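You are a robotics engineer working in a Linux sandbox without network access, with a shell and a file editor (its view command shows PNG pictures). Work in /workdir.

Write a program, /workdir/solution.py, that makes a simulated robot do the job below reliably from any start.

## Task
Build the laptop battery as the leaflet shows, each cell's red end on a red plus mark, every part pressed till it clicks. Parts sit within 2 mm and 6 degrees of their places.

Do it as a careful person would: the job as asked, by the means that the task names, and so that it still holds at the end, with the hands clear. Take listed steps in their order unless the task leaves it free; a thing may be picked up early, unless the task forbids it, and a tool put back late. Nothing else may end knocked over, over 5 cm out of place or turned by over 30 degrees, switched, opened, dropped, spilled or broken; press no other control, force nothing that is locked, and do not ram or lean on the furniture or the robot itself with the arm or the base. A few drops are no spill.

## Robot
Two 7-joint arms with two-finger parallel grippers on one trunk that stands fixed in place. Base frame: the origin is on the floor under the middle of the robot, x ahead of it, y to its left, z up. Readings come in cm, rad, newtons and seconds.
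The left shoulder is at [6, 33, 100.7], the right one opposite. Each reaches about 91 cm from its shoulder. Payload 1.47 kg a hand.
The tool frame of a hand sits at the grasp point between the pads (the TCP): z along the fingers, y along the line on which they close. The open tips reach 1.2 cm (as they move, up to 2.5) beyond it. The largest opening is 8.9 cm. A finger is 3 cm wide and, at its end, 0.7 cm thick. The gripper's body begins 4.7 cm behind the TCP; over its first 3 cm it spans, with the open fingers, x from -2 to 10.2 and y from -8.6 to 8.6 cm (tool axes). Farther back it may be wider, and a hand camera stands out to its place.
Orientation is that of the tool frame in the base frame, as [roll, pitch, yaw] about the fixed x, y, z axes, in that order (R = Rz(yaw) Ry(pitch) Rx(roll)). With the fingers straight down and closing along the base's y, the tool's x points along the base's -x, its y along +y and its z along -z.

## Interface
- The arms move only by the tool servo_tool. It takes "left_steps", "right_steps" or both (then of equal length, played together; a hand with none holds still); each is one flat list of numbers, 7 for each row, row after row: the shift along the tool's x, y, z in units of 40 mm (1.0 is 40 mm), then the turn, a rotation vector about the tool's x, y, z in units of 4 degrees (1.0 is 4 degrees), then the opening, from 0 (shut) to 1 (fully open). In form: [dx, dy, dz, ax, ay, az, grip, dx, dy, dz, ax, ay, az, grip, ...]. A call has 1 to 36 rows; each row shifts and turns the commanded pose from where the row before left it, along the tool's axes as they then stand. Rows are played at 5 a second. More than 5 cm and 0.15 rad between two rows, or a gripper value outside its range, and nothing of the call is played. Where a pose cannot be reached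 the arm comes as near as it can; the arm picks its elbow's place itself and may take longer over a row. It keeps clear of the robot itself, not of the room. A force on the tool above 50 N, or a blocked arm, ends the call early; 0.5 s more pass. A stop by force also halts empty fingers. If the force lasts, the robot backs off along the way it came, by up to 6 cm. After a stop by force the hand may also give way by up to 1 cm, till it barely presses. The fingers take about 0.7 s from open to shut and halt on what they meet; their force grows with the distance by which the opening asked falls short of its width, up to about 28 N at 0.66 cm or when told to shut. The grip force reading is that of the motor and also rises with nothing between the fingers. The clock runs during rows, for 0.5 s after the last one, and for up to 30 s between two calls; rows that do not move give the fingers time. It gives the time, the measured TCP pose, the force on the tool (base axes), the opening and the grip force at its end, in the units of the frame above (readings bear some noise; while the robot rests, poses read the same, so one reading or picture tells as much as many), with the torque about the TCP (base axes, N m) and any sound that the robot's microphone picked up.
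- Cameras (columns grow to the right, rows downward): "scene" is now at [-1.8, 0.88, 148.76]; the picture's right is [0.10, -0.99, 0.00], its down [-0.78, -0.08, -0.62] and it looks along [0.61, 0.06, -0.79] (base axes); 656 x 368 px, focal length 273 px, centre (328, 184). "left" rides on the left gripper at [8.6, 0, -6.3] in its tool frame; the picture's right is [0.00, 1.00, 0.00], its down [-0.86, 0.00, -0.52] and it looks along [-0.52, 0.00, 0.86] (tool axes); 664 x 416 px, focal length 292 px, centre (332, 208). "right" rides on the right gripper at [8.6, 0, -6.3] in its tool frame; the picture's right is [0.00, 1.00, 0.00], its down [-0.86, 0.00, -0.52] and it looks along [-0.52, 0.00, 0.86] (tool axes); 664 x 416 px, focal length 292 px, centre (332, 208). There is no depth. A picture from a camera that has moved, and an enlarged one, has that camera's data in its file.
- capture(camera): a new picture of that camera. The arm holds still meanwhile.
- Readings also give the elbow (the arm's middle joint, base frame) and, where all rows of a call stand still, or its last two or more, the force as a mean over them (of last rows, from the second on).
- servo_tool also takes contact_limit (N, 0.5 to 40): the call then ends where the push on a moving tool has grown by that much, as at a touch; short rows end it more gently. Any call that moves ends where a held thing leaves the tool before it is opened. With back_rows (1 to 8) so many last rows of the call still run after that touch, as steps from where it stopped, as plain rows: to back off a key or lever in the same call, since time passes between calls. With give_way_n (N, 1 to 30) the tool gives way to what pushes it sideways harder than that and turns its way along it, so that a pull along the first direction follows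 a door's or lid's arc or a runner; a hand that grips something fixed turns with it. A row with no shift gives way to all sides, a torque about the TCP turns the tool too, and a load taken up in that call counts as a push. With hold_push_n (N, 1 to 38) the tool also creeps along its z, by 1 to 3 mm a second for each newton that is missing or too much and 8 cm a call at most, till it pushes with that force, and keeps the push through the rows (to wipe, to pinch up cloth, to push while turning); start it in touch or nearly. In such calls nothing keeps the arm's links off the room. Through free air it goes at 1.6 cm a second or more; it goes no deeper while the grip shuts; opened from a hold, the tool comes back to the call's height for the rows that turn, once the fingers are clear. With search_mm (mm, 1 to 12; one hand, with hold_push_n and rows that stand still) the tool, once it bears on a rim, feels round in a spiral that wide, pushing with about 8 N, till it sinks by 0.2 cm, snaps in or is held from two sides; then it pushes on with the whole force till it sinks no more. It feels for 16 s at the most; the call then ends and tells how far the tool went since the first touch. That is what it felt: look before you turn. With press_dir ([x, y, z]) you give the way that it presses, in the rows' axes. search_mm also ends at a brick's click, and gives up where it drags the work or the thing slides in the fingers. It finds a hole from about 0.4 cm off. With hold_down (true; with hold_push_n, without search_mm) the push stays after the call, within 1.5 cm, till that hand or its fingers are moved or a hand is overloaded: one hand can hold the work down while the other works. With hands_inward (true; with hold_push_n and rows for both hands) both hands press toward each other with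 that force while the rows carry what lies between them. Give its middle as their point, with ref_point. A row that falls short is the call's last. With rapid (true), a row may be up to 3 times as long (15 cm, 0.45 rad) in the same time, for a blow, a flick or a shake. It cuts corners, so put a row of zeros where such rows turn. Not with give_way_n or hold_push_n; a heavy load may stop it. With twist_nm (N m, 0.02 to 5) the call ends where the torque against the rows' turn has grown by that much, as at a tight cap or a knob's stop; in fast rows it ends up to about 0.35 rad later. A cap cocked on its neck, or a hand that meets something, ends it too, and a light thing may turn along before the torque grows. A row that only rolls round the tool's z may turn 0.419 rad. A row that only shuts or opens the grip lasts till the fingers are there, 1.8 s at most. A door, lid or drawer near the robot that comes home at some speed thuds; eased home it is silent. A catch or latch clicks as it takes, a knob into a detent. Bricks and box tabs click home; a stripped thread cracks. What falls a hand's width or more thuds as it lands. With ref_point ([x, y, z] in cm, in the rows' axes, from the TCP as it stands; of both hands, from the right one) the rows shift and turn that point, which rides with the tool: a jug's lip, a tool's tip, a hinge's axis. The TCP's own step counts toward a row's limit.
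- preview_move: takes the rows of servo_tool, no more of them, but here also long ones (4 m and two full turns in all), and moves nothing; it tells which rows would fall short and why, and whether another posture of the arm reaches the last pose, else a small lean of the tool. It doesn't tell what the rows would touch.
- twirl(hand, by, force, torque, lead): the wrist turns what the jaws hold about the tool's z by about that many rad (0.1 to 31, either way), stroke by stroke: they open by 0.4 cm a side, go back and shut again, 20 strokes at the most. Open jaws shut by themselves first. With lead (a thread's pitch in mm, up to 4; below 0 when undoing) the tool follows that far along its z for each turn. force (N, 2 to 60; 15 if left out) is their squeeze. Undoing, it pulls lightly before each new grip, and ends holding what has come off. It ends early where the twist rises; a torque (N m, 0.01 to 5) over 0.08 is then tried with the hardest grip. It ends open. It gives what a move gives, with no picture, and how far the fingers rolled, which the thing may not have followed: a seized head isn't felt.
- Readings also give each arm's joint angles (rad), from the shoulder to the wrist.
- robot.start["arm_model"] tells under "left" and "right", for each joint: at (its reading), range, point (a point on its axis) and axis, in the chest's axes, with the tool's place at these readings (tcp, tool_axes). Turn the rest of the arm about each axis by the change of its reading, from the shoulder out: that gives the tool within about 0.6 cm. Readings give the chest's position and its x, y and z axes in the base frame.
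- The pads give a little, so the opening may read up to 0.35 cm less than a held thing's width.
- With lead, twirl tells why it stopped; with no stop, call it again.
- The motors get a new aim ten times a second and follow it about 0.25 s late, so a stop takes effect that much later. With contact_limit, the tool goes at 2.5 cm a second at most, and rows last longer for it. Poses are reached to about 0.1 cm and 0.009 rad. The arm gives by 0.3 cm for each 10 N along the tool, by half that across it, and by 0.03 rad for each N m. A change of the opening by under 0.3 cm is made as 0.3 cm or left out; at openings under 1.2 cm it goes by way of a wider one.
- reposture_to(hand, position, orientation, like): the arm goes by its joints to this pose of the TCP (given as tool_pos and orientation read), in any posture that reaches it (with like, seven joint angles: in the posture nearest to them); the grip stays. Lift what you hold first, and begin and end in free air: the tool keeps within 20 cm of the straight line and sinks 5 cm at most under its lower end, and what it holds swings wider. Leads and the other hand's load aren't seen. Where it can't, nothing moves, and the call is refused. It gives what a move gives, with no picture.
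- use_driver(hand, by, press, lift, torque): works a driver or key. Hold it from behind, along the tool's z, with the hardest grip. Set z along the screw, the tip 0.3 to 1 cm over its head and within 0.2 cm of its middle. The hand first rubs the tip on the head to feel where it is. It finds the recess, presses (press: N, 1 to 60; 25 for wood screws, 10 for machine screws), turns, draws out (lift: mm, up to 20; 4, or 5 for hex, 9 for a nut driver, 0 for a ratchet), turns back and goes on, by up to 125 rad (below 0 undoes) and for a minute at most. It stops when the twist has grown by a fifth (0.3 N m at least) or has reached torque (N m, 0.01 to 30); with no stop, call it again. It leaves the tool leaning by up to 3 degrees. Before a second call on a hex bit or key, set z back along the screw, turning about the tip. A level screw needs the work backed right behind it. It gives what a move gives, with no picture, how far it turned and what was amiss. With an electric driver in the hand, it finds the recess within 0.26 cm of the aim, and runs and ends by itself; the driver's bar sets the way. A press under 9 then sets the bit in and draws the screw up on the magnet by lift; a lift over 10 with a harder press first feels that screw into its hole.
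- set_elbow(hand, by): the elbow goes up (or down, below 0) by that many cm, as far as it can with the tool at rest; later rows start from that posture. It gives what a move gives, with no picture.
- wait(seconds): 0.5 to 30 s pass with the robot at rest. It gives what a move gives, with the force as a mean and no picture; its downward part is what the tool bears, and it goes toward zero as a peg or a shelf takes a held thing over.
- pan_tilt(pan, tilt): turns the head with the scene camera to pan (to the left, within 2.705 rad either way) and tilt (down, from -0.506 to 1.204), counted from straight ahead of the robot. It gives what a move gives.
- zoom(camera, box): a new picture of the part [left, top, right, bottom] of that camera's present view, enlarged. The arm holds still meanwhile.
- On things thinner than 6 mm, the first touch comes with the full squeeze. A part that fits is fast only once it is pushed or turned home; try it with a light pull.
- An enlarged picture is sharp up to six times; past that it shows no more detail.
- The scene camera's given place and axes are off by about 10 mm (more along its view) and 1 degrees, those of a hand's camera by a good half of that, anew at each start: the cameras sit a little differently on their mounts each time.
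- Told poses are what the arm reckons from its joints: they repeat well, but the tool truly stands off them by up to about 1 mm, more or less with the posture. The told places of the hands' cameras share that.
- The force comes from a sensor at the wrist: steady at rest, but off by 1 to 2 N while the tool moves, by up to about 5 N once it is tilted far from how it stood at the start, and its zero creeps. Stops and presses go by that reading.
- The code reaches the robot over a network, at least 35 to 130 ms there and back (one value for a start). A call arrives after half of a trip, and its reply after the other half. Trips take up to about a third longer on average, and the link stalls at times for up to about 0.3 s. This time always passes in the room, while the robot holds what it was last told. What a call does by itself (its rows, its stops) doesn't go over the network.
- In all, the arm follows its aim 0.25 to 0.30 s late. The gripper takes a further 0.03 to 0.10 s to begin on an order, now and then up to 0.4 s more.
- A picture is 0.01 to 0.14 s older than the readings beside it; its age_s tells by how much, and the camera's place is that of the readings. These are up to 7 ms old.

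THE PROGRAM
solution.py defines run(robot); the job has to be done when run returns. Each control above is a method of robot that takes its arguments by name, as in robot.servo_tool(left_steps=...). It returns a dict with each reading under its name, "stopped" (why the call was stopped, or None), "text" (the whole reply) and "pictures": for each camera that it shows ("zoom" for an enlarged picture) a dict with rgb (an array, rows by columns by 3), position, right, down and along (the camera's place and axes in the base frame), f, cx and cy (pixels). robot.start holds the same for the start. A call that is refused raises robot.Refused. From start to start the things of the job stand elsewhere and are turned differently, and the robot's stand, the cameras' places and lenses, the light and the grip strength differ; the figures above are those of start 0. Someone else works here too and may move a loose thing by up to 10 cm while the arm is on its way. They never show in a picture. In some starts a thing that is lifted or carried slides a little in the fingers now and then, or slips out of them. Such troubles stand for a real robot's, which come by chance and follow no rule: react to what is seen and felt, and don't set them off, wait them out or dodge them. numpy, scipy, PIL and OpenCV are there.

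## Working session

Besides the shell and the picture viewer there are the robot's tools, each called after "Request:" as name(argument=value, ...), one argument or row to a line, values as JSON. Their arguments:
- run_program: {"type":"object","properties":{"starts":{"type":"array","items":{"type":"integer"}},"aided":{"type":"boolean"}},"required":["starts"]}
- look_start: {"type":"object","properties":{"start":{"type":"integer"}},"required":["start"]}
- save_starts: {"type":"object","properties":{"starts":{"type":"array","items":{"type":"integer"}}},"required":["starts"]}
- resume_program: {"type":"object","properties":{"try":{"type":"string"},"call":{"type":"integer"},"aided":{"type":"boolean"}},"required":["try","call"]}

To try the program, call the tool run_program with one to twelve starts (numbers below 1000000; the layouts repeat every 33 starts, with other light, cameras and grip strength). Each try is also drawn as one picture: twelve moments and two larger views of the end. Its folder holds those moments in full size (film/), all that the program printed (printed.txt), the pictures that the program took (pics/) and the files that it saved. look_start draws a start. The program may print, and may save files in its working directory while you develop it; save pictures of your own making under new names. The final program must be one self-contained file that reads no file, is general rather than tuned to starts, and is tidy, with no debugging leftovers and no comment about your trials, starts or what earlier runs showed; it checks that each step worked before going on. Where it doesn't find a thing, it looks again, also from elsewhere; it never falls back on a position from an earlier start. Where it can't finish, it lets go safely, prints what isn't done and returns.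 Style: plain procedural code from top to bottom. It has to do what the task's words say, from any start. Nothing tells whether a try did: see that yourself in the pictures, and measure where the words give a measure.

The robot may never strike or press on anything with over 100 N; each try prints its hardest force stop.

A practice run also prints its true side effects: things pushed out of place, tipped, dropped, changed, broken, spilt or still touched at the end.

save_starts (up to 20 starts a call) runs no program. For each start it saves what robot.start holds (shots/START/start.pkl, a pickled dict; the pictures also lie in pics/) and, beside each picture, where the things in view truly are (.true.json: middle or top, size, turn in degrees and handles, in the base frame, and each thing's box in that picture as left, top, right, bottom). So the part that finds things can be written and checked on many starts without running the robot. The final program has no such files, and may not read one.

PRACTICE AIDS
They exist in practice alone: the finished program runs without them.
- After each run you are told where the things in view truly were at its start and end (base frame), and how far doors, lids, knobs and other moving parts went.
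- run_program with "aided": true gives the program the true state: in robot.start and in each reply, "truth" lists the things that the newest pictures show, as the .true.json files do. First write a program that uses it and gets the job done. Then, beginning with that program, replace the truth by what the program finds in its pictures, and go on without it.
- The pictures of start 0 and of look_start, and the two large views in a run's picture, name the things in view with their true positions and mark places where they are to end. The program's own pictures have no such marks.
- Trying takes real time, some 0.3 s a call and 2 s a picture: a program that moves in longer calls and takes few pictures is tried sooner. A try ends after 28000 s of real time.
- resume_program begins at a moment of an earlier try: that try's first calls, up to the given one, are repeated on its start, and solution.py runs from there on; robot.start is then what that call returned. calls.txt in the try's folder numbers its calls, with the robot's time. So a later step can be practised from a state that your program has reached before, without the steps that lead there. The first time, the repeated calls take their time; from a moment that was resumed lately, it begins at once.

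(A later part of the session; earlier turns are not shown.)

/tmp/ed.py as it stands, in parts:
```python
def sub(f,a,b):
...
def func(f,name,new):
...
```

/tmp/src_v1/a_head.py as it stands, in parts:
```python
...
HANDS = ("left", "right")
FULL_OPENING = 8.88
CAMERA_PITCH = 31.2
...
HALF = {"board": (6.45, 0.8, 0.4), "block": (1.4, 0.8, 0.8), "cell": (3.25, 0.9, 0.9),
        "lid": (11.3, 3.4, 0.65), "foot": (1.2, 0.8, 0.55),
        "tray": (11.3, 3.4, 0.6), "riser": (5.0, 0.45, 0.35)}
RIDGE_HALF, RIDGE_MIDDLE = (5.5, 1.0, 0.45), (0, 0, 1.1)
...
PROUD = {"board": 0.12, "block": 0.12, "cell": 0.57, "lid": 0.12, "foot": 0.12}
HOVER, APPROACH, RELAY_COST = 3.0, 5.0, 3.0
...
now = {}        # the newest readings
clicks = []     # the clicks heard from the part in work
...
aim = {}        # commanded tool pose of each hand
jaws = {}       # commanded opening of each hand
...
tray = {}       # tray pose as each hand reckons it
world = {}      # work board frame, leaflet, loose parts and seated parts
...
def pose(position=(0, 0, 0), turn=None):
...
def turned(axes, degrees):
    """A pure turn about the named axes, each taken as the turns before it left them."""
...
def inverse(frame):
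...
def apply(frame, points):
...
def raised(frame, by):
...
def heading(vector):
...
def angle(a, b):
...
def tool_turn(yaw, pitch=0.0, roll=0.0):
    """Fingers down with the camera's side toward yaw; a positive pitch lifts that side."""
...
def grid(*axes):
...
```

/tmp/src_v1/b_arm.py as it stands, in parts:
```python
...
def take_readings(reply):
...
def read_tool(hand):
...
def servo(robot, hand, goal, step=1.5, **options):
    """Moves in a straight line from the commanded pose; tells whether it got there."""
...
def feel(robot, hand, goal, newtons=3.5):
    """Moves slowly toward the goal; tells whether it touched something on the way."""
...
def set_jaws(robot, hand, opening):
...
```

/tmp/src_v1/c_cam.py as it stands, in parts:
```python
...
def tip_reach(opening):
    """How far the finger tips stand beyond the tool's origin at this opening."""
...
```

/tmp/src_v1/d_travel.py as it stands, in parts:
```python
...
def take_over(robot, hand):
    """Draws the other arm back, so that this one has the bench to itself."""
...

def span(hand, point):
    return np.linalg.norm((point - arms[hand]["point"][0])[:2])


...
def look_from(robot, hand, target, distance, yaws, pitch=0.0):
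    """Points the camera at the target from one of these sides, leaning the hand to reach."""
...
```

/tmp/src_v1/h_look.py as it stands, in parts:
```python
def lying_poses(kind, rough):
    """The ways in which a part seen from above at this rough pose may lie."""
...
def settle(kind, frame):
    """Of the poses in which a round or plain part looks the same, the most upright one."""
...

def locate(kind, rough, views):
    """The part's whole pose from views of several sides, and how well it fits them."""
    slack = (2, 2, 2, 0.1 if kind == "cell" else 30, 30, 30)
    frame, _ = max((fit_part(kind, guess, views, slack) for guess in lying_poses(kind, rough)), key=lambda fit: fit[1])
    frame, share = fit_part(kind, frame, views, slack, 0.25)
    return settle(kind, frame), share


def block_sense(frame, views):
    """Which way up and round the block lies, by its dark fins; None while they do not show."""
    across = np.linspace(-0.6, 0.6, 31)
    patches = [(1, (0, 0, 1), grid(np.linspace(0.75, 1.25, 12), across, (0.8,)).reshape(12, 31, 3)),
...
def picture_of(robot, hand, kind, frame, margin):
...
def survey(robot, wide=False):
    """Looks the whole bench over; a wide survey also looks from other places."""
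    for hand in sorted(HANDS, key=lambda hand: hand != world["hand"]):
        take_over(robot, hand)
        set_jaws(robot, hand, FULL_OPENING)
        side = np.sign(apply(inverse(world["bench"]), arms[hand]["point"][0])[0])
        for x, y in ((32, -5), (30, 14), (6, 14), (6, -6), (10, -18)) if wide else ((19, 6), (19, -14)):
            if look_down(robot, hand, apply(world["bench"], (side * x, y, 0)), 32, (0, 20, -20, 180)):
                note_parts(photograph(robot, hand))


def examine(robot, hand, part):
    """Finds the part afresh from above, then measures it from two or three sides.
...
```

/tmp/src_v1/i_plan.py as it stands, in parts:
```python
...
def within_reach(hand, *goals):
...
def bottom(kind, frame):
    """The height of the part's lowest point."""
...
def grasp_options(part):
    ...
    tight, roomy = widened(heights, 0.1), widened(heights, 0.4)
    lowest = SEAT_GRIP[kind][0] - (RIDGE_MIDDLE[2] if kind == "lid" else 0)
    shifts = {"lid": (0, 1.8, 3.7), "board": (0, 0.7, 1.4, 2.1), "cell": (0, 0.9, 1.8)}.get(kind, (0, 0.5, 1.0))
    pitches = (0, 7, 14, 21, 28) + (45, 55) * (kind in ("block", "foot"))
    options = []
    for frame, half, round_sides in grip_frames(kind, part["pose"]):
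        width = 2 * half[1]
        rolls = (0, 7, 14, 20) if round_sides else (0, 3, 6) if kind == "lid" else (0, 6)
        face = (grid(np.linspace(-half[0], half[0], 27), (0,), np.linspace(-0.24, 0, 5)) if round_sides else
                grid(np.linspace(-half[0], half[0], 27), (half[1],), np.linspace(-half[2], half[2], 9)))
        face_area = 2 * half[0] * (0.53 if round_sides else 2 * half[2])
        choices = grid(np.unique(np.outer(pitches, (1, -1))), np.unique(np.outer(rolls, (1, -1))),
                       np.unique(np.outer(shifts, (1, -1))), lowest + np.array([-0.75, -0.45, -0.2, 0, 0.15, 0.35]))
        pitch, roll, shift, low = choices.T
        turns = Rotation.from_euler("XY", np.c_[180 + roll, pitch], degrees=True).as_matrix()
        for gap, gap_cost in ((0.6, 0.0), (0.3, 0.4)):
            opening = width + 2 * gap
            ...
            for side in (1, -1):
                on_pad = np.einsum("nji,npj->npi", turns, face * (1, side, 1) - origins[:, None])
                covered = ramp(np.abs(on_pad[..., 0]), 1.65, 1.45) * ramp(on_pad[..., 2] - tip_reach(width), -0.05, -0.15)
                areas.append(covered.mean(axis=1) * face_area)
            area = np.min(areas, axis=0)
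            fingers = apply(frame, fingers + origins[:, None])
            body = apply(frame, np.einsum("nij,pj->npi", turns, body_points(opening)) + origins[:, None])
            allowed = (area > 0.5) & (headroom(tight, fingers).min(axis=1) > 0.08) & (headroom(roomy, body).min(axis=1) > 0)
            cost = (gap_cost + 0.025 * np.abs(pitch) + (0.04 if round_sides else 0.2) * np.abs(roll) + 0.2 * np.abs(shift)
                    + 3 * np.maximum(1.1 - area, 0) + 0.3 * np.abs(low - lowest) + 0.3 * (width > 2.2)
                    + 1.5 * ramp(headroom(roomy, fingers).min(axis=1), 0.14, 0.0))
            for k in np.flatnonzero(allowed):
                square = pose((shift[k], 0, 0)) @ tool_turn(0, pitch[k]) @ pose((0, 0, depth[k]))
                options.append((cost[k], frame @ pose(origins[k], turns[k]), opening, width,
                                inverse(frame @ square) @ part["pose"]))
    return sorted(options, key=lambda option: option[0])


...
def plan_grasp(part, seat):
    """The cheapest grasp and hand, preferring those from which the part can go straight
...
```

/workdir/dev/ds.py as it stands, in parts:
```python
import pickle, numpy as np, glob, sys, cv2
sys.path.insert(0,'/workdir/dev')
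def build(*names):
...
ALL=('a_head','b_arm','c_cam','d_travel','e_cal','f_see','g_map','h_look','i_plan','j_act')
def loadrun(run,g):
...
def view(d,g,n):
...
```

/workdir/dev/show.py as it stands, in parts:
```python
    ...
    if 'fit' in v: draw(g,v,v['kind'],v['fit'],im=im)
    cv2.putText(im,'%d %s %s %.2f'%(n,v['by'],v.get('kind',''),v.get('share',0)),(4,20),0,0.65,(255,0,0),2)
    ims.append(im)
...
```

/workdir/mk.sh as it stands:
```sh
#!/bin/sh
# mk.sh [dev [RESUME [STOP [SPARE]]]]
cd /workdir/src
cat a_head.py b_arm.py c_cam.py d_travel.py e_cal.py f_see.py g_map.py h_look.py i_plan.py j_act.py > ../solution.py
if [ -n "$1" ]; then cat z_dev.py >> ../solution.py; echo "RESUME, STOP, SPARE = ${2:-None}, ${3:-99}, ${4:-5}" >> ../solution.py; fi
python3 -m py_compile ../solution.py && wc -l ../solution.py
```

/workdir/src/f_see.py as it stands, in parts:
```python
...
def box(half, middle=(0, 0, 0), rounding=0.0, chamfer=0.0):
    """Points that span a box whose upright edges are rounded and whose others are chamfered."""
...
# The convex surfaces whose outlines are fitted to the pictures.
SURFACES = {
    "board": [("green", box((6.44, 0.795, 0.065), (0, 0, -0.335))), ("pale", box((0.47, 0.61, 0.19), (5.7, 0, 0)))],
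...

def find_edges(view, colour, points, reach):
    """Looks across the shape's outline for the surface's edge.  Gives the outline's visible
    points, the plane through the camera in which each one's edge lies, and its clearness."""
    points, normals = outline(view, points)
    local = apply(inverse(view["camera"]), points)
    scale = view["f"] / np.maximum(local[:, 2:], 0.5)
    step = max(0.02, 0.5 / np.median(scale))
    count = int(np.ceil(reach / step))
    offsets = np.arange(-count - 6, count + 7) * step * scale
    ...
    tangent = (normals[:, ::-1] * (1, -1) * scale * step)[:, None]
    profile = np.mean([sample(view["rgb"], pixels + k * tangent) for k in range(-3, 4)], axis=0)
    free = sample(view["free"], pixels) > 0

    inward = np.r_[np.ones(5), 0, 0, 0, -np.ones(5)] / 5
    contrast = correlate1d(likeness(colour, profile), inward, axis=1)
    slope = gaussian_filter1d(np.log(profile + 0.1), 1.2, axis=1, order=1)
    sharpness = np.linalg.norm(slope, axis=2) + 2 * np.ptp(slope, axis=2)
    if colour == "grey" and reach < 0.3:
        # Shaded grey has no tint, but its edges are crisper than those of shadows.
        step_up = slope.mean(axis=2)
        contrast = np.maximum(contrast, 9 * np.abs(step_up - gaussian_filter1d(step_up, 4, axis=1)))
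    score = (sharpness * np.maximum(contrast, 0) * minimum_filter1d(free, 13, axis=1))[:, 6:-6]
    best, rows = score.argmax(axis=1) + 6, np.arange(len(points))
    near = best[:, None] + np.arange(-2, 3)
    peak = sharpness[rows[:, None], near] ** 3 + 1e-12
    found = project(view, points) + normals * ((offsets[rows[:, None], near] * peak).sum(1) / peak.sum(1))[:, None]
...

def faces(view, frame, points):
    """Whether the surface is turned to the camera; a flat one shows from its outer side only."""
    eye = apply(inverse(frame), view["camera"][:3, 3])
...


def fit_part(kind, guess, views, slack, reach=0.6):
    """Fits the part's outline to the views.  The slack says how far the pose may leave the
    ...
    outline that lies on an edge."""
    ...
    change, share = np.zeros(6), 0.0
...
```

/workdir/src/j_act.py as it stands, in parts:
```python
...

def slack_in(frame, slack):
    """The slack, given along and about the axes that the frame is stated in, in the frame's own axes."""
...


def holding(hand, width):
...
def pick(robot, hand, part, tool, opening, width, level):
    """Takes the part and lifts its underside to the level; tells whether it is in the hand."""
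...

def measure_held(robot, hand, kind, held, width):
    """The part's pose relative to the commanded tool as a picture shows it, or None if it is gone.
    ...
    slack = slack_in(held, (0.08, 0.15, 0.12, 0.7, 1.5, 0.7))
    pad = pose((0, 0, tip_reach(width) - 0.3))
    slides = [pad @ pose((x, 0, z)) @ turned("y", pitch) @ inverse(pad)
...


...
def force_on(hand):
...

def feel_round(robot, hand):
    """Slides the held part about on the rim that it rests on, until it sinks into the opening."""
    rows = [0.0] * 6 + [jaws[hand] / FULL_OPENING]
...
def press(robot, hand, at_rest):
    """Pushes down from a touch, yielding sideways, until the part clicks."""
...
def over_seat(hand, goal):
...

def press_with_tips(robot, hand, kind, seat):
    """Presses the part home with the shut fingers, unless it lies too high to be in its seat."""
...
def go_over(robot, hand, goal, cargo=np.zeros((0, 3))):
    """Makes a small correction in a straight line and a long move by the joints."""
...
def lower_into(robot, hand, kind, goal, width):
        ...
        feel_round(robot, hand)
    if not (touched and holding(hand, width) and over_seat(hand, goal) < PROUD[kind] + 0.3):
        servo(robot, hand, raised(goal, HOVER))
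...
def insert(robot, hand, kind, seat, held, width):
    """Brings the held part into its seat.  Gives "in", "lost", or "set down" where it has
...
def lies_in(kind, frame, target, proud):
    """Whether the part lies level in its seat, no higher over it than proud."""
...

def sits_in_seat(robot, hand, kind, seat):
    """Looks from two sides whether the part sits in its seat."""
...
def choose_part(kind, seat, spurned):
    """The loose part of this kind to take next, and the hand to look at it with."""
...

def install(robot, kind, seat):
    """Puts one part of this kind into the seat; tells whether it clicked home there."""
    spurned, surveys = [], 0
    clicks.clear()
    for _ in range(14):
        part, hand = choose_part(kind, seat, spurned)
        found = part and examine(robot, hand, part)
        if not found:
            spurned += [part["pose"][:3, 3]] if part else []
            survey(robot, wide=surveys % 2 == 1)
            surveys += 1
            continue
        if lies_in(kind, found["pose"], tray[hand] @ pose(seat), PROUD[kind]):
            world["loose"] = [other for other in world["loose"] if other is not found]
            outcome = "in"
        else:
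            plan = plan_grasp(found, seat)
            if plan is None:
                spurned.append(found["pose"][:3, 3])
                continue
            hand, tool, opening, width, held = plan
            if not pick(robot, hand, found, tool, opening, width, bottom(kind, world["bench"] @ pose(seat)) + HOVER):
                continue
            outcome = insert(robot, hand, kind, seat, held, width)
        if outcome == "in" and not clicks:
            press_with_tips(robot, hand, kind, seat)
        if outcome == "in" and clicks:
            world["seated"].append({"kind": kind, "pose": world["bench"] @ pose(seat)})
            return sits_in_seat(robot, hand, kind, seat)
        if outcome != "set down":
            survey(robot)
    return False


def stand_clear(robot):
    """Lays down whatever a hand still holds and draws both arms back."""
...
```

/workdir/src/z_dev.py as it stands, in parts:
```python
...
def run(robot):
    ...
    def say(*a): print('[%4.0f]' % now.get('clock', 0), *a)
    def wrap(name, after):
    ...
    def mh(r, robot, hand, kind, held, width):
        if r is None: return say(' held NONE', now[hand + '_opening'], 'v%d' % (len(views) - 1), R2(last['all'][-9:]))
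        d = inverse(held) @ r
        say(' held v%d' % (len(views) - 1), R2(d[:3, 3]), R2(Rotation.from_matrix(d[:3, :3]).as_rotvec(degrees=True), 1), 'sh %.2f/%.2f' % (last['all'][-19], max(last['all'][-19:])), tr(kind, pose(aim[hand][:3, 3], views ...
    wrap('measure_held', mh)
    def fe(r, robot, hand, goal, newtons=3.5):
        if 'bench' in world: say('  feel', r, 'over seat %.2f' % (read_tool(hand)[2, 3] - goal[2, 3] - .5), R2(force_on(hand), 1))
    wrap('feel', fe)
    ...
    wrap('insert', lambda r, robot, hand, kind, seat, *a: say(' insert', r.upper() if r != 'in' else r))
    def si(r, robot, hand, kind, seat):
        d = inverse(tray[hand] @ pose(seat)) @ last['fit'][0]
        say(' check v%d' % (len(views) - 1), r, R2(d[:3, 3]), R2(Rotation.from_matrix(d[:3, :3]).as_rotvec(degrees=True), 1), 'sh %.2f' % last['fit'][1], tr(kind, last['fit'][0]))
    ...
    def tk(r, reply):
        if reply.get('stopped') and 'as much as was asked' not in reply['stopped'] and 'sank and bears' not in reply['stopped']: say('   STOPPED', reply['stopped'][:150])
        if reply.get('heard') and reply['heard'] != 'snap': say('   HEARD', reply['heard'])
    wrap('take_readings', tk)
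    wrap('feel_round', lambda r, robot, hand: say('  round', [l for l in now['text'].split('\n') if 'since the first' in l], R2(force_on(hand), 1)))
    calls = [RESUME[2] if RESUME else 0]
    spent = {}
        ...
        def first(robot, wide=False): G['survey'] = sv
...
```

```bash
cd /workdir; cat > /tmp/held2.py <<'EOF'
import sys; sys.path.insert(0,'/workdir/dev')
from ds import *
from scipy.spatial.transform import Rotation
g=build(*ALL); R2=lambda v,n=2:np.round(np.asarray(v,float),n).tolist()
globals().update({k:g[k] for k in ('pose','turned','inverse','apply','fit_part','slack_in','tip_reach','grid','angle','heading','box')})
if 'crease' in sys.argv:
    g['SURFACES']['block'].append(("yellow", box((1.36, 0.76, 0), (0, 0, 0.8), 0.1)))
    src=open('/workdir/src/f_see.py').read()
    import re
    s=src[src.index('def find_edges'):src.index('def faces')].replace('colour == "grey" and','colour in ("grey","yellow") and')
    exec(s,g)
for run in sorted(glob.glob('/workdir/runs/01[2-9]*/log.pkl')):
    name=run.split('/')[-2]; d=loadrun(name,g)
    for n,v in enumerate(d['views']):
        if v['by'].endswith('measure_held') and v.get('kind') in sys.argv[1:]:
            kind=v['kind']; v=view(d,g,n)
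            T=[t for t in v['truth'] or [] if t['name'].split()[-1]==kind and 'work' not in t['name']]
            t=min(T,key=lambda t:np.linalg.norm(t['centre']-v['fit'][:3,3]))
            f=v['fit']; c=apply(f,(0,0,.45*(kind=='lid')))
            lev=pose(f[:3,3])@turned('z',heading(f[:3,0]))
            if name=='016_start5' and n==21: lev=pose((66.4,-13.3,78.97))@turned('z',-90)
            out=[]
            for p in (-12,0,12):
                fr,sh=fit_part(kind,lev@turned('y',p),[v],(0.3,0.3,0.3,5,8,3))
                e=apply(fr,(0,0,.45*(kind=='lid')))-t['centre']
                out.append('%s %s %.2f'%(R2(e),R2(Rotation.from_matrix(lev[:3,:3].T@fr[:3,:3]).as_rotvec(degrees=True),0),sh))
            print(name,n,t['tilt'],' | '.join(out))
EOF
python3 /tmp/held2.py block lid; echo;  python3 /tmp/held2.py block crease
```

```text
013_start0 15 3 [0.0, -0.47, 0.49] [1.0, -10.0, 0.0] 0.95 | [0.03, -0.36, 0.38] [1.0, -6.0, 0.0] 0.93 | [0.06, -0.4, 0.5] [0.0, 12.0, 0.0] 0.59
013_start0 21 2 [0.01, -0.48, 0.5] [1.0, -10.0, 0.0] 0.91 | [0.04, -0.36, 0.37] [1.0, -5.0, 0.0] 0.93 | [0.06, -0.41, 0.48] [0.0, 12.0, 0.0] 0.64
013_start0 27 2 [0.03, -0.09, -0.03] [-0.0, -5.0, 0.0] 0.76 | [0.01, -0.04, -0.08] [1.0, 2.0, 0.0] 0.97 | [-0.01, 0.02, -0.19] [1.0, 12.0, 0.0] 0.93
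015_start0 12 1 [0.06, -0.18, 0.11] [-0.0, -5.0, -0.0] 0.95 | [0.05, -0.11, 0.01] [0.0, 0.0, 0.0] 0.99 | [0.05, -0.05, -0.11] [0.0, 11.0, 0.0] 0.94
015_start0 78 1 [0.06, -0.02, -0.03] [-1.0, -0.0, 0.0] 0.98 | [0.06, -0.02, -0.01] [-1.0, 0.0, 0.0] 0.99 | [0.06, -0.01, -0.0] [-1.0, 0.0, 0.0] 0.99
016_start5 21 1 [0.0, -0.16, 0.08] [-0.0, -3.0, -0.0] 0.91 | [-0.0, -0.09, -0.01] [-0.0, 2.0, 0.0] 0.99 | [0.01, 0.02, -0.15] [0.0, 9.0, 0.0] 0.95
016_start5 31 4 [-0.21, 0.11, 0.08] [-0.0, -3.0, -1.0] 0.96 | [-0.23, 0.12, 0.1] [-0.0, 0.0, 0.0] 0.99 | [-0.22, 0.12, 0.08] [-0.0, 3.0, 1.0] 0.97
016_start5 104 7 [-0.01, 0.26, -0.13] [-3.0, -1.0, 1.0] 0.55 | [0.04, 0.07, 0.05] [-6.0, -0.0, 1.0] 0.74 | [0.04, 0.07, 0.05] [-6.0, -0.0, 1.0] 0.74
016_start6 16 2 [-0.06, -0.1, 0.11] [-0.0, -4.0, -0.0] 0.93 | [-0.07, -0.03, 0.01] [0.0, 1.0, 0.0] 0.99 | [-0.06, 0.05, -0.12] [0.0, 11.0, 0.0] 0.96
016_start6 69 1 [-0.07, 0.07, 0.11] [-2.0, -0.0, -0.0] 0.95 | [-0.07, 0.07, 0.1] [-1.0, -0.0, 0.0] 0.95 | [-0.07, 0.07, 0.1] [-1.0, -0.0, 0.0] 0.95
016_start7 16 3 [0.02, -0.17, 0.23] [-0.0, -4.0, -0.0] 0.93 | [0.04, -0.09, 0.13] [-1.0, 1.0, -0.0] 0.99 | [0.07, -0.0, -0.01] [-0.0, 10.0, -0.0] 0.93
016_start7 81 1 [0.05, -0.09, 0.04] [-2.0, -0.0, -0.0] 1.00 | [0.05, -0.09, 0.04] [-2.0, -0.0, -0.0] 1.00 | [0.05, -0.1, 0.04] [-2.0, 0.0, -0.0] 1.00
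016_start8 16 0 [-0.05, -0.15, 0.21] [0.0, -5.0, 0.0] 0.95 | [-0.05, -0.08, 0.12] [-0.0, 0.0, -0.0] 1.00 | [-0.06, -0.0, -0.01] [-0.0, 10.0, -0.0] 0.93
016_start8 65 2 [-0.04, -0.01, 0.17] [0.0, -0.0, -0.0] 0.97 | [-0.04, -0.0, 0.17] [0.0, -0.0, -0.0] 0.97 | [-0.04, -0.0, 0.17] [1.0, 0.0, -0.0] 0.98

013_start0 15 3 [0.01, -0.46, 0.49] [1.0, -10.0, 0.0] 0.71 | [0.05, -0.42, 0.37] [1.0, -4.0, 1.0] 0.85 | [0.07, -0.39, 0.21] [0.0, 28.0, 0.0] 0.66
013_start0 21 2 [0.02, -0.54, 0.45] [1.0, -3.0, 0.0] 0.74 | [0.02, -0.45, 0.37] [1.0, -2.0, 1.0] 0.80 | [0.08, -0.4, 0.22] [1.0, 27.0, 1.0] 0.67
013_start0 27 2 [0.01, -0.08, -0.02] [1.0, 1.0, 0.0] 0.98 | [0.01, -0.06, -0.04] [1.0, 1.0, 0.0] 0.98 | [0.0, -0.07, -0.15] [0.0, 21.0, 0.0] 0.73
015_start0 12 1 [0.05, -0.14, 0.05] [0.0, -1.0, 0.0] 0.99 | [0.05, -0.12, 0.03] [0.0, -1.0, 0.0] 0.99 | [0.03, -0.03, -0.16] [0.0, 15.0, 0.0] 0.72
016_start5 21 1 [0.0, 0.13, 0.05] [-0.0, -13.0, -0.0] 0.87 | [0.0, 0.15, 0.03] [-0.0, -13.0, -0.0] 0.86 | [-0.0, -0.08, -0.01] [-0.0, 1.0, -0.0] 0.98
016_start5 31 4 [-0.23, 0.12, 0.11] [-4.0, -2.0, -1.0] 0.82 | [-0.22, 0.12, 0.1] [-4.0, 0.0, -0.0] 0.80 | [-0.21, 0.11, 0.08] [-4.0, 3.0, 1.0] 0.80
016_start6 16 2 [-0.07, 0.14, 0.1] [1.0, -14.0, 0.0] 0.89 | [-0.06, 0.16, 0.08] [1.0, -14.0, 0.0] 0.91 | [-0.09, 0.04, -0.15] [1.0, 17.0, 0.0] 0.78
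016_start7 16 3 [0.05, -0.11, 0.14] [-1.0, 0.0, -0.0] 0.99 | [0.04, -0.09, 0.12] [-1.0, 0.0, -0.0] 0.99 | [0.01, 0.02, -0.08] [-1.0, 16.0, -0.0] 0.71
016_start8 16 0 [-0.05, -0.1, 0.14] [-0.0, -1.0, -0.0] 0.99 | [-0.05, -0.08, 0.12] [-0.0, -0.0, -0.0] 0.99 | [-0.04, 0.01, -0.07] [-0.0, 17.0, -0.0] 0.72
```

```bash
cd /tmp; cat ed.py; cat > e1.py <<'EOF'
from ed import *
func('j_act','measure_held','''def fit_held(kind, view, held, width):
    """The held part's pose in the view, and how well it fits.  One view tells little about
    distance, so a slide in the fingers is believed only on clear evidence."""
    firm = slack_in(held, (0.08, 0.15, 0.12, 0.7, 1.5, 0.7))
    loose = slack_in(held, (0.4, 0.15, 0.25, 5.0 if kind == "lid" else 0.7, 3.0, 1.5))
    pad = pose((0, 0, tip_reach(width) - 0.3))
    fits = [(0.0, *fit_part(kind, view["tool"] @ held, [view], firm))]
    for x, z, pitch in grid((-0.6, 0, 0.6), (0, 0.4), (-12, 0, 12)):
        slid = pad @ pose((x, 0, z)) @ turned("y", pitch) @ inverse(pad) @ held
        fits.append((0.08 + 0.007 * abs(pitch), *fit_part(kind, view["tool"] @ slid, [view], loose)))
    return max(fits, key=lambda fit: fit[2] - fit[0])[1:]


def measure_held(robot, hand, kind, held, width):
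    """The part's pose relative to the commanded tool as a picture shows it, or None if it is gone."""
    if not holding(hand, width):
        return None
    view = picture_of(robot, hand, kind, aim[hand] @ held, 1.2)
    frame, share = fit_held(kind, view, held, width)
    commanded = pose(aim[hand][:3, 3], view["tool"][:3, :3])
    return inverse(commanded) @ frame if share > 0.35 and holding(hand, width) else None
''')
EOF
python3 e1.py; cat > /tmp/held3.py <<'EOF'
import sys; sys.path.insert(0,'/workdir/dev')
from ds import *
from scipy.spatial.transform import Rotation
g=build(*ALL); R2=lambda v,n=2:np.round(np.asarray(v,float),n).tolist()
globals().update({k:g[k] for k in ('pose','turned','inverse','apply','fit_part','slack_in','tip_reach','grid','angle','heading','box','fit_held')})
SL=[(0,0,0),(0.3,0,0),(-0.3,0,0),(0,0.2,0),(0,0,6),(0,0,-6),(0.4,0.15,-10),(-0.4,0.15,10)]
for run in sorted(glob.glob('/workdir/runs/01[6-9]*/log.pkl')):
    name=run.split('/')[-2]; d=loadrun(name,g); cnt=0
    for n,v in enumerate(d['views']):
        if v['by'].endswith('measure_held') and v.get('kind') in sys.argv[1:]:
            kind=v['kind']; v=view(d,g,n); cnt+=1
            if kind=='cell' and cnt>2: continue
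            f=v['fit']
            if name=='016_start5' and n==21: f=pose((66.38,-13.3,78.85))@turned('z',-90)
            held=inverse(v['tool'])@f; w=v['opening']; pad=pose((0,0,tip_reach(w)-.3))
            out=[]
            for x,z,p in SL:
                prior=inverse(pad@pose((x,0,z))@turned('y',p)@inverse(pad))@held
                fr,sh=fit_held(kind,v,prior,w)
                e=inverse(f)@fr; r=Rotation.from_matrix(e[:3,:3]).as_rotvec(degrees=True)
                out.append('%5.2f %5.2f %5.2f %3.0f%3.0f'%(*e[:3,3],r[0],r[1]))
            print(name[-2:],'%3d'%n,kind[:2],'|'.join(out),flush=True)
EOF
python3 /tmp/held3.py board block cell lid foot
```

```text
def sub(f,a,b):
    s=open('/workdir/src/'+f).read(); assert s.count(a)==1,(f,a,s.count(a)); open('/workdir/src/'+f,'w').write(s.replace(a,b))
def func(f,name,new):
    import re
    s=open('/workdir/src/'+f).read()
    m=re.search(r'^def %s\(.*?(?=^def |^# ---|\Z)'%name,s,re.S|re.M); assert m,(f,name)
    tail='\n\n\n' if new and m.end()<len(s) else '\n' if new else ''
    open('/workdir/src/'+f,'w').write(s[:m.start()]+new.strip('\n')+tail+s[m.end():])Traceback (most recent call last):
  File "/tmp/e1.py", line 2, in <module>
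    func('j_act','measure_held','''def fit_held(kind, view, held, width):
    ~~~~^^^^^^^^^^^^^^^^^^^^^^^^^^^^^^^^^^^^^^^^^^^^^^^^^^^^^^^^^^^^^^^^^
        """The held part's pose in the view, and how well it fits.  One view tells little about
        ^^^^^^^^^^^^^^^^^^^^^^^^^^^^^^^^^^^^^^^^^^^^^^^^^^^^^^^^^^^^^^^^^^^^^^^^^^^^^^^^^^^^^^^
    ...<18 lines>...
        return inverse(commanded) @ frame if share > 0.35 and holding(hand, width) else None
        ^^^^^^^^^^^^^^^^^^^^^^^^^^^^^^^^^^^^^^^^^^^^^^^^^^^^^^^^^^^^^^^^^^^^^^^^^^^^^^^^^^^^
    ''')
    ^^^^
  File "/tmp/ed.py", line 5, in func
    s=open('/workdir/src/'+f).read()
      ~~~~^^^^^^^^^^^^^^^^^^^
FileNotFoundError: [Errno 2] No such file or directory: '/workdir/src/j_act'
Traceback (most recent call last):
  File "/tmp/held3.py", line 5, in <module>
    globals().update({k:g[k] for k in ('pose','turned','inverse','apply','fit_part','slack_in','tip_reach','grid','angle','heading','box','fit_held')})
                        ~^^^
KeyError: 'fit_held'
```

```bash
cd /tmp; sed -i "s/func('j_act'/func('j_act.py'/" e1.py; python3 e1.py; python3 /tmp/held3.py board block cell lid foot
```

```text
t5   8 bo  0.02 -0.00  0.02  -0 -0| 0.05  0.00  0.06  -0 -0| 0.18  0.01  0.18  -0 -1| 0.06  0.00  0.10  -0 -0| 0.06  0.00  0.08  -0 -0| 0.10 -0.03 -0.24  -0 -4| 0.07  0.00  0.09  -0 -0| 0.10  0.06  0.69  -0  6
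t5  21 bl  0.15  0.01  0.21   0  0| 0.11  0.01  0.17   0  1| 0.19  0.02  0.25   0  0| 0.14  0.01  0.20   0  0|-0.05 -0.01 -0.00  -0  6|-0.02 -0.01  0.02  -0  6| 0.12  0.01  0.18   0  2|-0.09  0.03 -0.08   0 10
t5  31 bl -0.00 -0.01  0.02  -0  0|-0.01 -0.09  0.11   0  0|-0.02 -0.20  0.20   0  0|-0.00 -0.06  0.09  -0  0|-0.00 -0.17  0.18   6  0| 0.00 -0.04  0.06  -6  0|-0.01 -0.15  0.19 -10  0| 0.00 -0.25  0.24  10  0
t5 104 li  0.03 -0.01 -0.02  -6  0| 0.02 -0.01 -0.04  -6  0| 0.02 -0.01 -0.04  -6  0| 0.01 -0.01 -0.03  -6  0| 0.02 -0.02 -0.03  -6  0| 0.02 -0.01 -0.04  -6 -0| 0.03 -0.01 -0.04  -6 -0| 0.02 -0.02 -0.02  -6  0
t5 112 fo -0.01 -0.00 -0.00   0 -1|-0.22  0.00 -0.18   0  0|-0.06 -0.00 -0.06   0 -0| 0.04  0.00  0.06   0 -1| 0.01  0.00  0.01   0 -2| 0.00  0.00  0.01   0 -2|-0.05 -0.00 -0.04   0 -0| 0.03  0.00  0.03   0 -1
t5 120 fo  0.00  0.00  0.01   0 -0| 0.09  0.00  0.09   0 -1| 0.09  0.00  0.09   0 -1| 0.06  0.00  0.07   0 -0| 0.16  0.00  0.15   0 -3| 0.16  0.00  0.15   0 -3| 0.11  0.00  0.10   0 -0| 0.21  0.00  0.20   0 -2
t6   8 bo  0.01  0.00  0.01   0 -0| 0.05  0.00  0.07   0 -0| 0.14  0.00  0.17  -0 -1| 0.06  0.00  0.09   0 -0| 0.02  0.00  0.03   0 -0| 0.02  0.00  0.03   0 -0| 0.03  0.00  0.05   0 -0|-0.01 -0.00 -0.02  -0  0
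t6  16 bl  0.01  0.01  0.02   0  0| 0.07  0.01  0.09   0  0| 0.07  0.01  0.09   0  0| 0.06  0.01  0.10   0 -0|-0.04  0.00 -0.05   0  6| 0.19  0.00  0.24  -0 -5| 0.02  0.01  0.03   0  2|-0.08 -0.01 -0.14   0 10
t6  69 li  0.00 -0.00 -0.00  -0 -0| 0.05  0.01  0.04  -1 -0| 0.05  0.01  0.04  -1 -0| 0.03  0.00  0.04  -0  0| 0.05  0.01  0.04  -1  0| 0.06  0.01  0.04  -1 -0| 0.10  0.01  0.01  -2 -1| 0.06  0.01  0.05  -2  0
t6  77 fo -0.00  0.00  0.01   0 -0|-0.23  0.00 -0.17   0  0| 0.06  0.00  0.06   0 -1| 0.05  0.00  0.07   0 -0| 0.10  0.00  0.13   0 -4| 0.10  0.00  0.13   0 -4| 0.29 -0.00  0.31   0 -6| 0.08  0.00  0.09   0 -1
t6  85 fo  0.00  0.00  0.00  -0  0|-0.00  0.22 -0.18   0  0| 0.00  0.04 -0.03  -0  0| 0.00 -0.05  0.06  -0  0|-0.00 -0.00 -0.01   6  0| 0.00  0.00  0.02  -6  0| 0.01  0.06 -0.06   1  0|-0.00 -0.05  0.05  -1  0
t7   8 bo  0.00 -0.00  0.00   0 -0| 0.04 -0.00  0.05   0 -0| 0.15 -0.00  0.17  -0 -1| 0.05 -0.00  0.08   0 -0| 0.00  0.00  0.01   0  0| 0.08  0.04 -0.25   0 -4| 0.01  0.00  0.02   0 -0|-0.03  0.00 -0.03   0  0
t7  16 bl -0.00 -0.01  0.02  -0  0| 0.05 -0.01  0.07  -0 -0| 0.05 -0.01  0.07  -0 -0| 0.05 -0.01  0.10  -0 -0|-0.04 -0.01 -0.03  -0  6| 0.18 -0.01  0.23  -0 -5|-0.02 -0.00  0.01  -0  2|-0.12  0.02 -0.16  -0 10
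t7  81 li -0.01 -0.00 -0.02  -0  0| 0.26 -0.00 -0.05  -0  0| 0.03  0.00 -0.01  -2  0| 0.05  0.02  0.08  -0  0| 0.01 -0.00 -0.01  -2 -0| 0.03 -0.00 -0.01  -2  0| 0.08  0.00 -0.00  -1  2|-0.02  0.00 -0.01  -1 -1
t7  89 fo  0.02 -0.00 -0.00   0  0| 0.21  0.01 -0.21   0  0| 0.15  0.01 -0.15   0  1| 0.16  0.01 -0.18   0  1| 0.50 -0.02 -0.55  -0 -5| 0.14  0.00 -0.15  -0  4| 0.27  0.00 -0.30   0 -1| 0.17  0.01 -0.19   0  1
t7  97 fo  0.04  0.00 -0.03  -0 -0| 0.02  0.00 -0.05   0 -0| 0.02  0.00 -0.05   0 -0| 0.12 -0.01  0.11   0 -0| 0.11 -0.01  0.06  -0 -5| 0.09 -0.01  0.02   0 -6| 0.18 -0.01  0.20  -0-10| 0.09 -0.01  0.07   0 -3
t8   8 bo -0.00 -0.00  0.00  -0  0| 0.02  0.00  0.02  -0 -0| 0.15  0.01  0.16   0 -1| 0.04  0.00  0.08  -0 -0|-0.01 -0.00 -0.00  -0  0| 0.07 -0.04 -0.25  -0 -4| 0.05  0.00  0.06  -0 -0|-0.00  0.07  0.55  -0  7
t8  16 bl  0.00 -0.01  0.00  -0  0| 0.04 -0.00  0.04  -0 -0| 0.04 -0.00  0.04  -0 -0| 0.05 -0.00  0.09  -0 -0|-0.04 -0.01 -0.05  -0  6| 0.17 -0.00  0.21  -0 -5|-0.02 -0.01 -0.02  -0  2|-0.13 -0.00 -0.19  -0 10
t8  65 li  0.00  0.00  0.01   0  0|-0.01 -0.00  0.02   1  0|-0.01 -0.00  0.02   1  0| 0.01  0.01  0.05   0  0| 0.00  0.00  0.03   0  0| 0.02 -0.00 -0.03   1 -1| 0.01 -0.01 -0.06   1 -1|-0.00 -0.00  0.03   1  0
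t8  73 fo -0.00  0.00  0.00   0 -0|-0.05 -0.01 -0.04   0  0|-0.05 -0.01 -0.04   0  0| 0.05  0.00  0.07   0 -0|-0.55 -0.00 -0.50   0  4| 0.11 -0.00  0.13   0 -3|-0.09 -0.01 -0.08   0  1| 0.05  0.00  0.06   0 -1
t8  81 fo  0.00  0.00 -0.00   0 -0| 0.08 -0.01  0.10   0 -2| 0.08 -0.01  0.10   0 -2| 0.04 -0.00  0.08   0 -1| 0.15 -0.02  0.19   0 -4| 0.14 -0.02  0.18   0 -4| 0.27 -0.02  0.37  -0 -8| 0.19 -0.02  0.25   0 -3
```

```bash
cd /tmp; cat > e2.py <<'EOF'
from ed import *
# level a small part that lies flat
func('h_look.py','locate','''def locate(kind, rough, views):
    """The part's whole pose from views of several sides, and how well it fits them."""
    slack = (2, 2, 2, 0.1 if kind == "cell" else 30, 30, 30)
    fits = [fit_part(kind, guess, views, slack) for guess in lying_poses(kind, rough)]
    frame, share = fit_part(kind, max(fits, key=lambda fit: fit[1])[0], views, slack, 0.25)
    up = max(np.vstack([frame[:3, :3].T, -frame[:3, :3].T]), key=lambda axis: axis[2])
    if kind in ("block", "foot") and angle(up, (0, 0, 1)) < 5:
        # So slight a tilt of so small a part is an error of the fit: it lies flat.
        frame = pose(frame[:3, 3], Rotation.from_rotvec(np.cross(up, (0, 0, 1))).as_matrix() @ frame[:3, :3])
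    return settle(kind, frame), share
''')
sub('i_plan.py','''            cost = (gap_cost + 0.025 * np.abs(pitch) + (0.04 if round_sides else 0.2) * np.abs(roll) + 0.2 * np.abs(shift)
''','''            cost = (gap_cost + 0.025 * np.abs(pitch) + roll_cost * np.abs(roll) + 0.2 * np.abs(shift)
''')
sub('i_plan.py','''        face = (grid(''','''        roll_cost = 0.04 if round_sides else 0.5 if kind == "lid" else 0.2
        face = (grid(''')
func('j_act.py','feel_round','''def feel_round(robot, hand, kind, goal):
    """Slides the held part about on the rim that it rests on, until it sinks into the opening."""
    rows = [0.0] * 6 + [jaws[hand] / FULL_OPENING]
    down = (-aim[hand][2, :3]).tolist()
    take_readings(robot.servo_tool(**{hand + "_steps": rows * 3}, hold_push_n=8, search_mm=4, press_dir=down))
    aim[hand] = read_tool(hand)
    if kind in ("board", "block"):
        # Nothing guides these two lengthwise, so that part of the slide is taken back.
        along = tray[hand][:3, 0]
        back = along * (along @ (goal[:3, 3] - aim[hand][:3, 3]))
        servo(robot, hand, pose(back + (0, 0, 0.15)) @ aim[hand], step=0.15, contact_limit=5)
''')
sub('j_act.py','feel_round(robot, hand)\n    if not','feel_round(robot, hand, kind, goal)\n    if not')
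sub('j_act.py','''    if not (touched and holding(hand, width) and over_seat(hand, goal) < PROUD[kind] + 0.3):''','''    if not (touched and holding(hand, width) and over_seat(hand, goal) < PROUD[kind] + 0.35):''')
func('j_act.py','press_with_tips','''def press_with_tips(robot, kind, seat):
    """Presses the part home with shut fingers, unless it lies too high to be in its seat."""
    top = RIDGE_MIDDLE[2] + RIDGE_HALF[2] if kind == "lid" else HALF[kind][2]
    for hand in hands_in_turn():
        spot = tray[hand] @ pose(seat) @ pose((0, 0, top + tip_reach(0)))
        goals = [goal for goal in (spot @ tool_turn(0), spot @ tool_turn(180)) if within_reach(hand, goal)]
        for goal in sorted(goals, key=lambda goal: -goal[:3, 0] @ aim[hand][:3, 0]):
            take_over(robot, hand)
            set_jaws(robot, hand, 0.0)
            if go_over(robot, hand, raised(goal, 2.5)):
                at_rest = force_on(hand)
                if feel(robot, hand, raised(goal, -0.5)) and over_seat(hand, goal) < PROUD[kind] + 0.28:
                    press(robot, hand, at_rest)
                servo(robot, hand, raised(goal, HOVER), step=0.8)
                return
''')
sub('d_travel.py','''def span(hand''','''def hands_in_turn():
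    """Both hands, the one that is over the bench first."""
    return sorted(HANDS, key=lambda hand: hand != world["hand"])


def span(hand''')
sub('h_look.py','for hand in sorted(HANDS, key=lambda hand: hand != world["hand"]):','for hand in hands_in_turn():')
func('j_act.py','sits_in_seat','''def sits_in_seat(robot, kind, seat):
    """Looks from two or more sides whether the part sits in its seat."""
    for hand in hands_in_turn():
        target = tray[hand] @ pose(seat)
        along, views = heading(target[:3, 0]), []
        take_over(robot, hand)
        set_jaws(robot, hand, FULL_OPENING)
        for sides, pitch in (((90, -90), CAMERA_PITCH), ((-90, 90), 5), ((0, 180), 5), ((180, 0), 5)):
            if look_from(robot, hand, target[:3, 3], 22, along + np.array(sides), pitch):
                views.append(picture_of(robot, hand, kind, target, 2.5))
            if len(views) > 1:
                frame, share = fit_part(kind, target, views, (1, 1, 1, 0.1 if kind == "cell" else 3, 3, 10), 0.4)
                if share > 0.4 and lies_in(kind, frame, target, 0.1):
                    return True
    return False
''')
func('j_act.py','install','''def install(robot, kind, seat):
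    """Puts one part of this kind into the seat; tells whether it clicked home there."""
    spurned, surveys, pressed_in_vain = [], 0, False
    clicks.clear()
    for _ in range(16):
        part, hand = choose_part(kind, seat, spurned)
        found = part and examine(robot, hand, part)
        if not found:
            spurned += [part["pose"][:3, 3]] if part else []
            survey(robot, wide=surveys % 2 == 1)
            surveys += 1
            continue
        if not pressed_in_vain and lies_in(kind, found["pose"], tray[hand] @ pose(seat), PROUD[kind]):
            world["loose"] = [other for other in world["loose"] if other is not found]
            outcome, pressed_in_vain = "in", True
        else:
            plan = plan_grasp(found, seat)
            if plan is None:
                spurned.append(found["pose"][:3, 3])
                continue
            hand, tool, opening, width, held = plan
            if not pick(robot, hand, found, tool, opening, width, bottom(kind, world["bench"] @ pose(seat)) + HOVER):
                continue
            outcome, pressed_in_vain = insert(robot, hand, kind, seat, held, width), False
        if outcome == "in":
            world["seated"].append({"kind": kind, "pose": world["bench"] @ pose(seat)})
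            if not clicks:
                press_with_tips(robot, kind, seat)
            if clicks and sits_in_seat(robot, kind, seat):
                return True
            world["seated"].pop()
        if outcome != "set down":
            survey(robot)
    return False
''')
sub('z_dev.py','''    def si(r, robot, hand, kind, seat):
''','''    def si(r, robot, kind, seat):
        hand = world['hand']
''')
sub('z_dev.py','''    wrap('feel_round', lambda r, robot, hand: say('  round', [l for l in now['text'].split('\\n') if 'since the first' in l], R2(force_on(hand), 1)))''',
'''    wrap('feel_round', lambda r, robot, hand, kind, goal: say('  round end', R2(read_tool(hand)[:3, 3] - goal[:3, 3]), R2(force_on(hand), 1)))''')
sub('z_dev.py','''        if reply.get('heard')''','''        if 'since the first' in reply.get('text', ''): say('  round', [l[-24:] for l in reply['text'].split('\\n') if 'since the first' in l], 'tool-aim', R2(read_tool(world['hand'])[:3, 3] - aim[world['hand']][:3, 3]), R2(now[world['hand'] + '_contact_force'], 1), reply['stopped'])
        if reply.get('heard')''')
sub('z_dev.py','''        d = inverse(held) @ r
''','''        d = inverse(held) @ r; views[-1].update(held=held, width=width)
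''')
sub('z_dev.py',"'over seat %.2f' % (read_tool(hand)[2, 3] - goal[2, 3] - .5)","'over seat', R2(read_tool(hand)[:3, 3] - goal[:3, 3] - (0, 0, .5))")
EOF
python3 e2.py; cd /workdir; ./mk.sh dev None 99 10
```

```text
1476 ../solution.py
```

```bash
cd /tmp; python3 - <<'EOF'
from ed import *
sub('j_act.py','if not pressed_in_vain and lies_in(','if (clicks or not pressed_in_vain) and lies_in(')
EOF
cd /workdir; ./mk.sh dev None 99 10
```

```text
1476 ../solution.py
```

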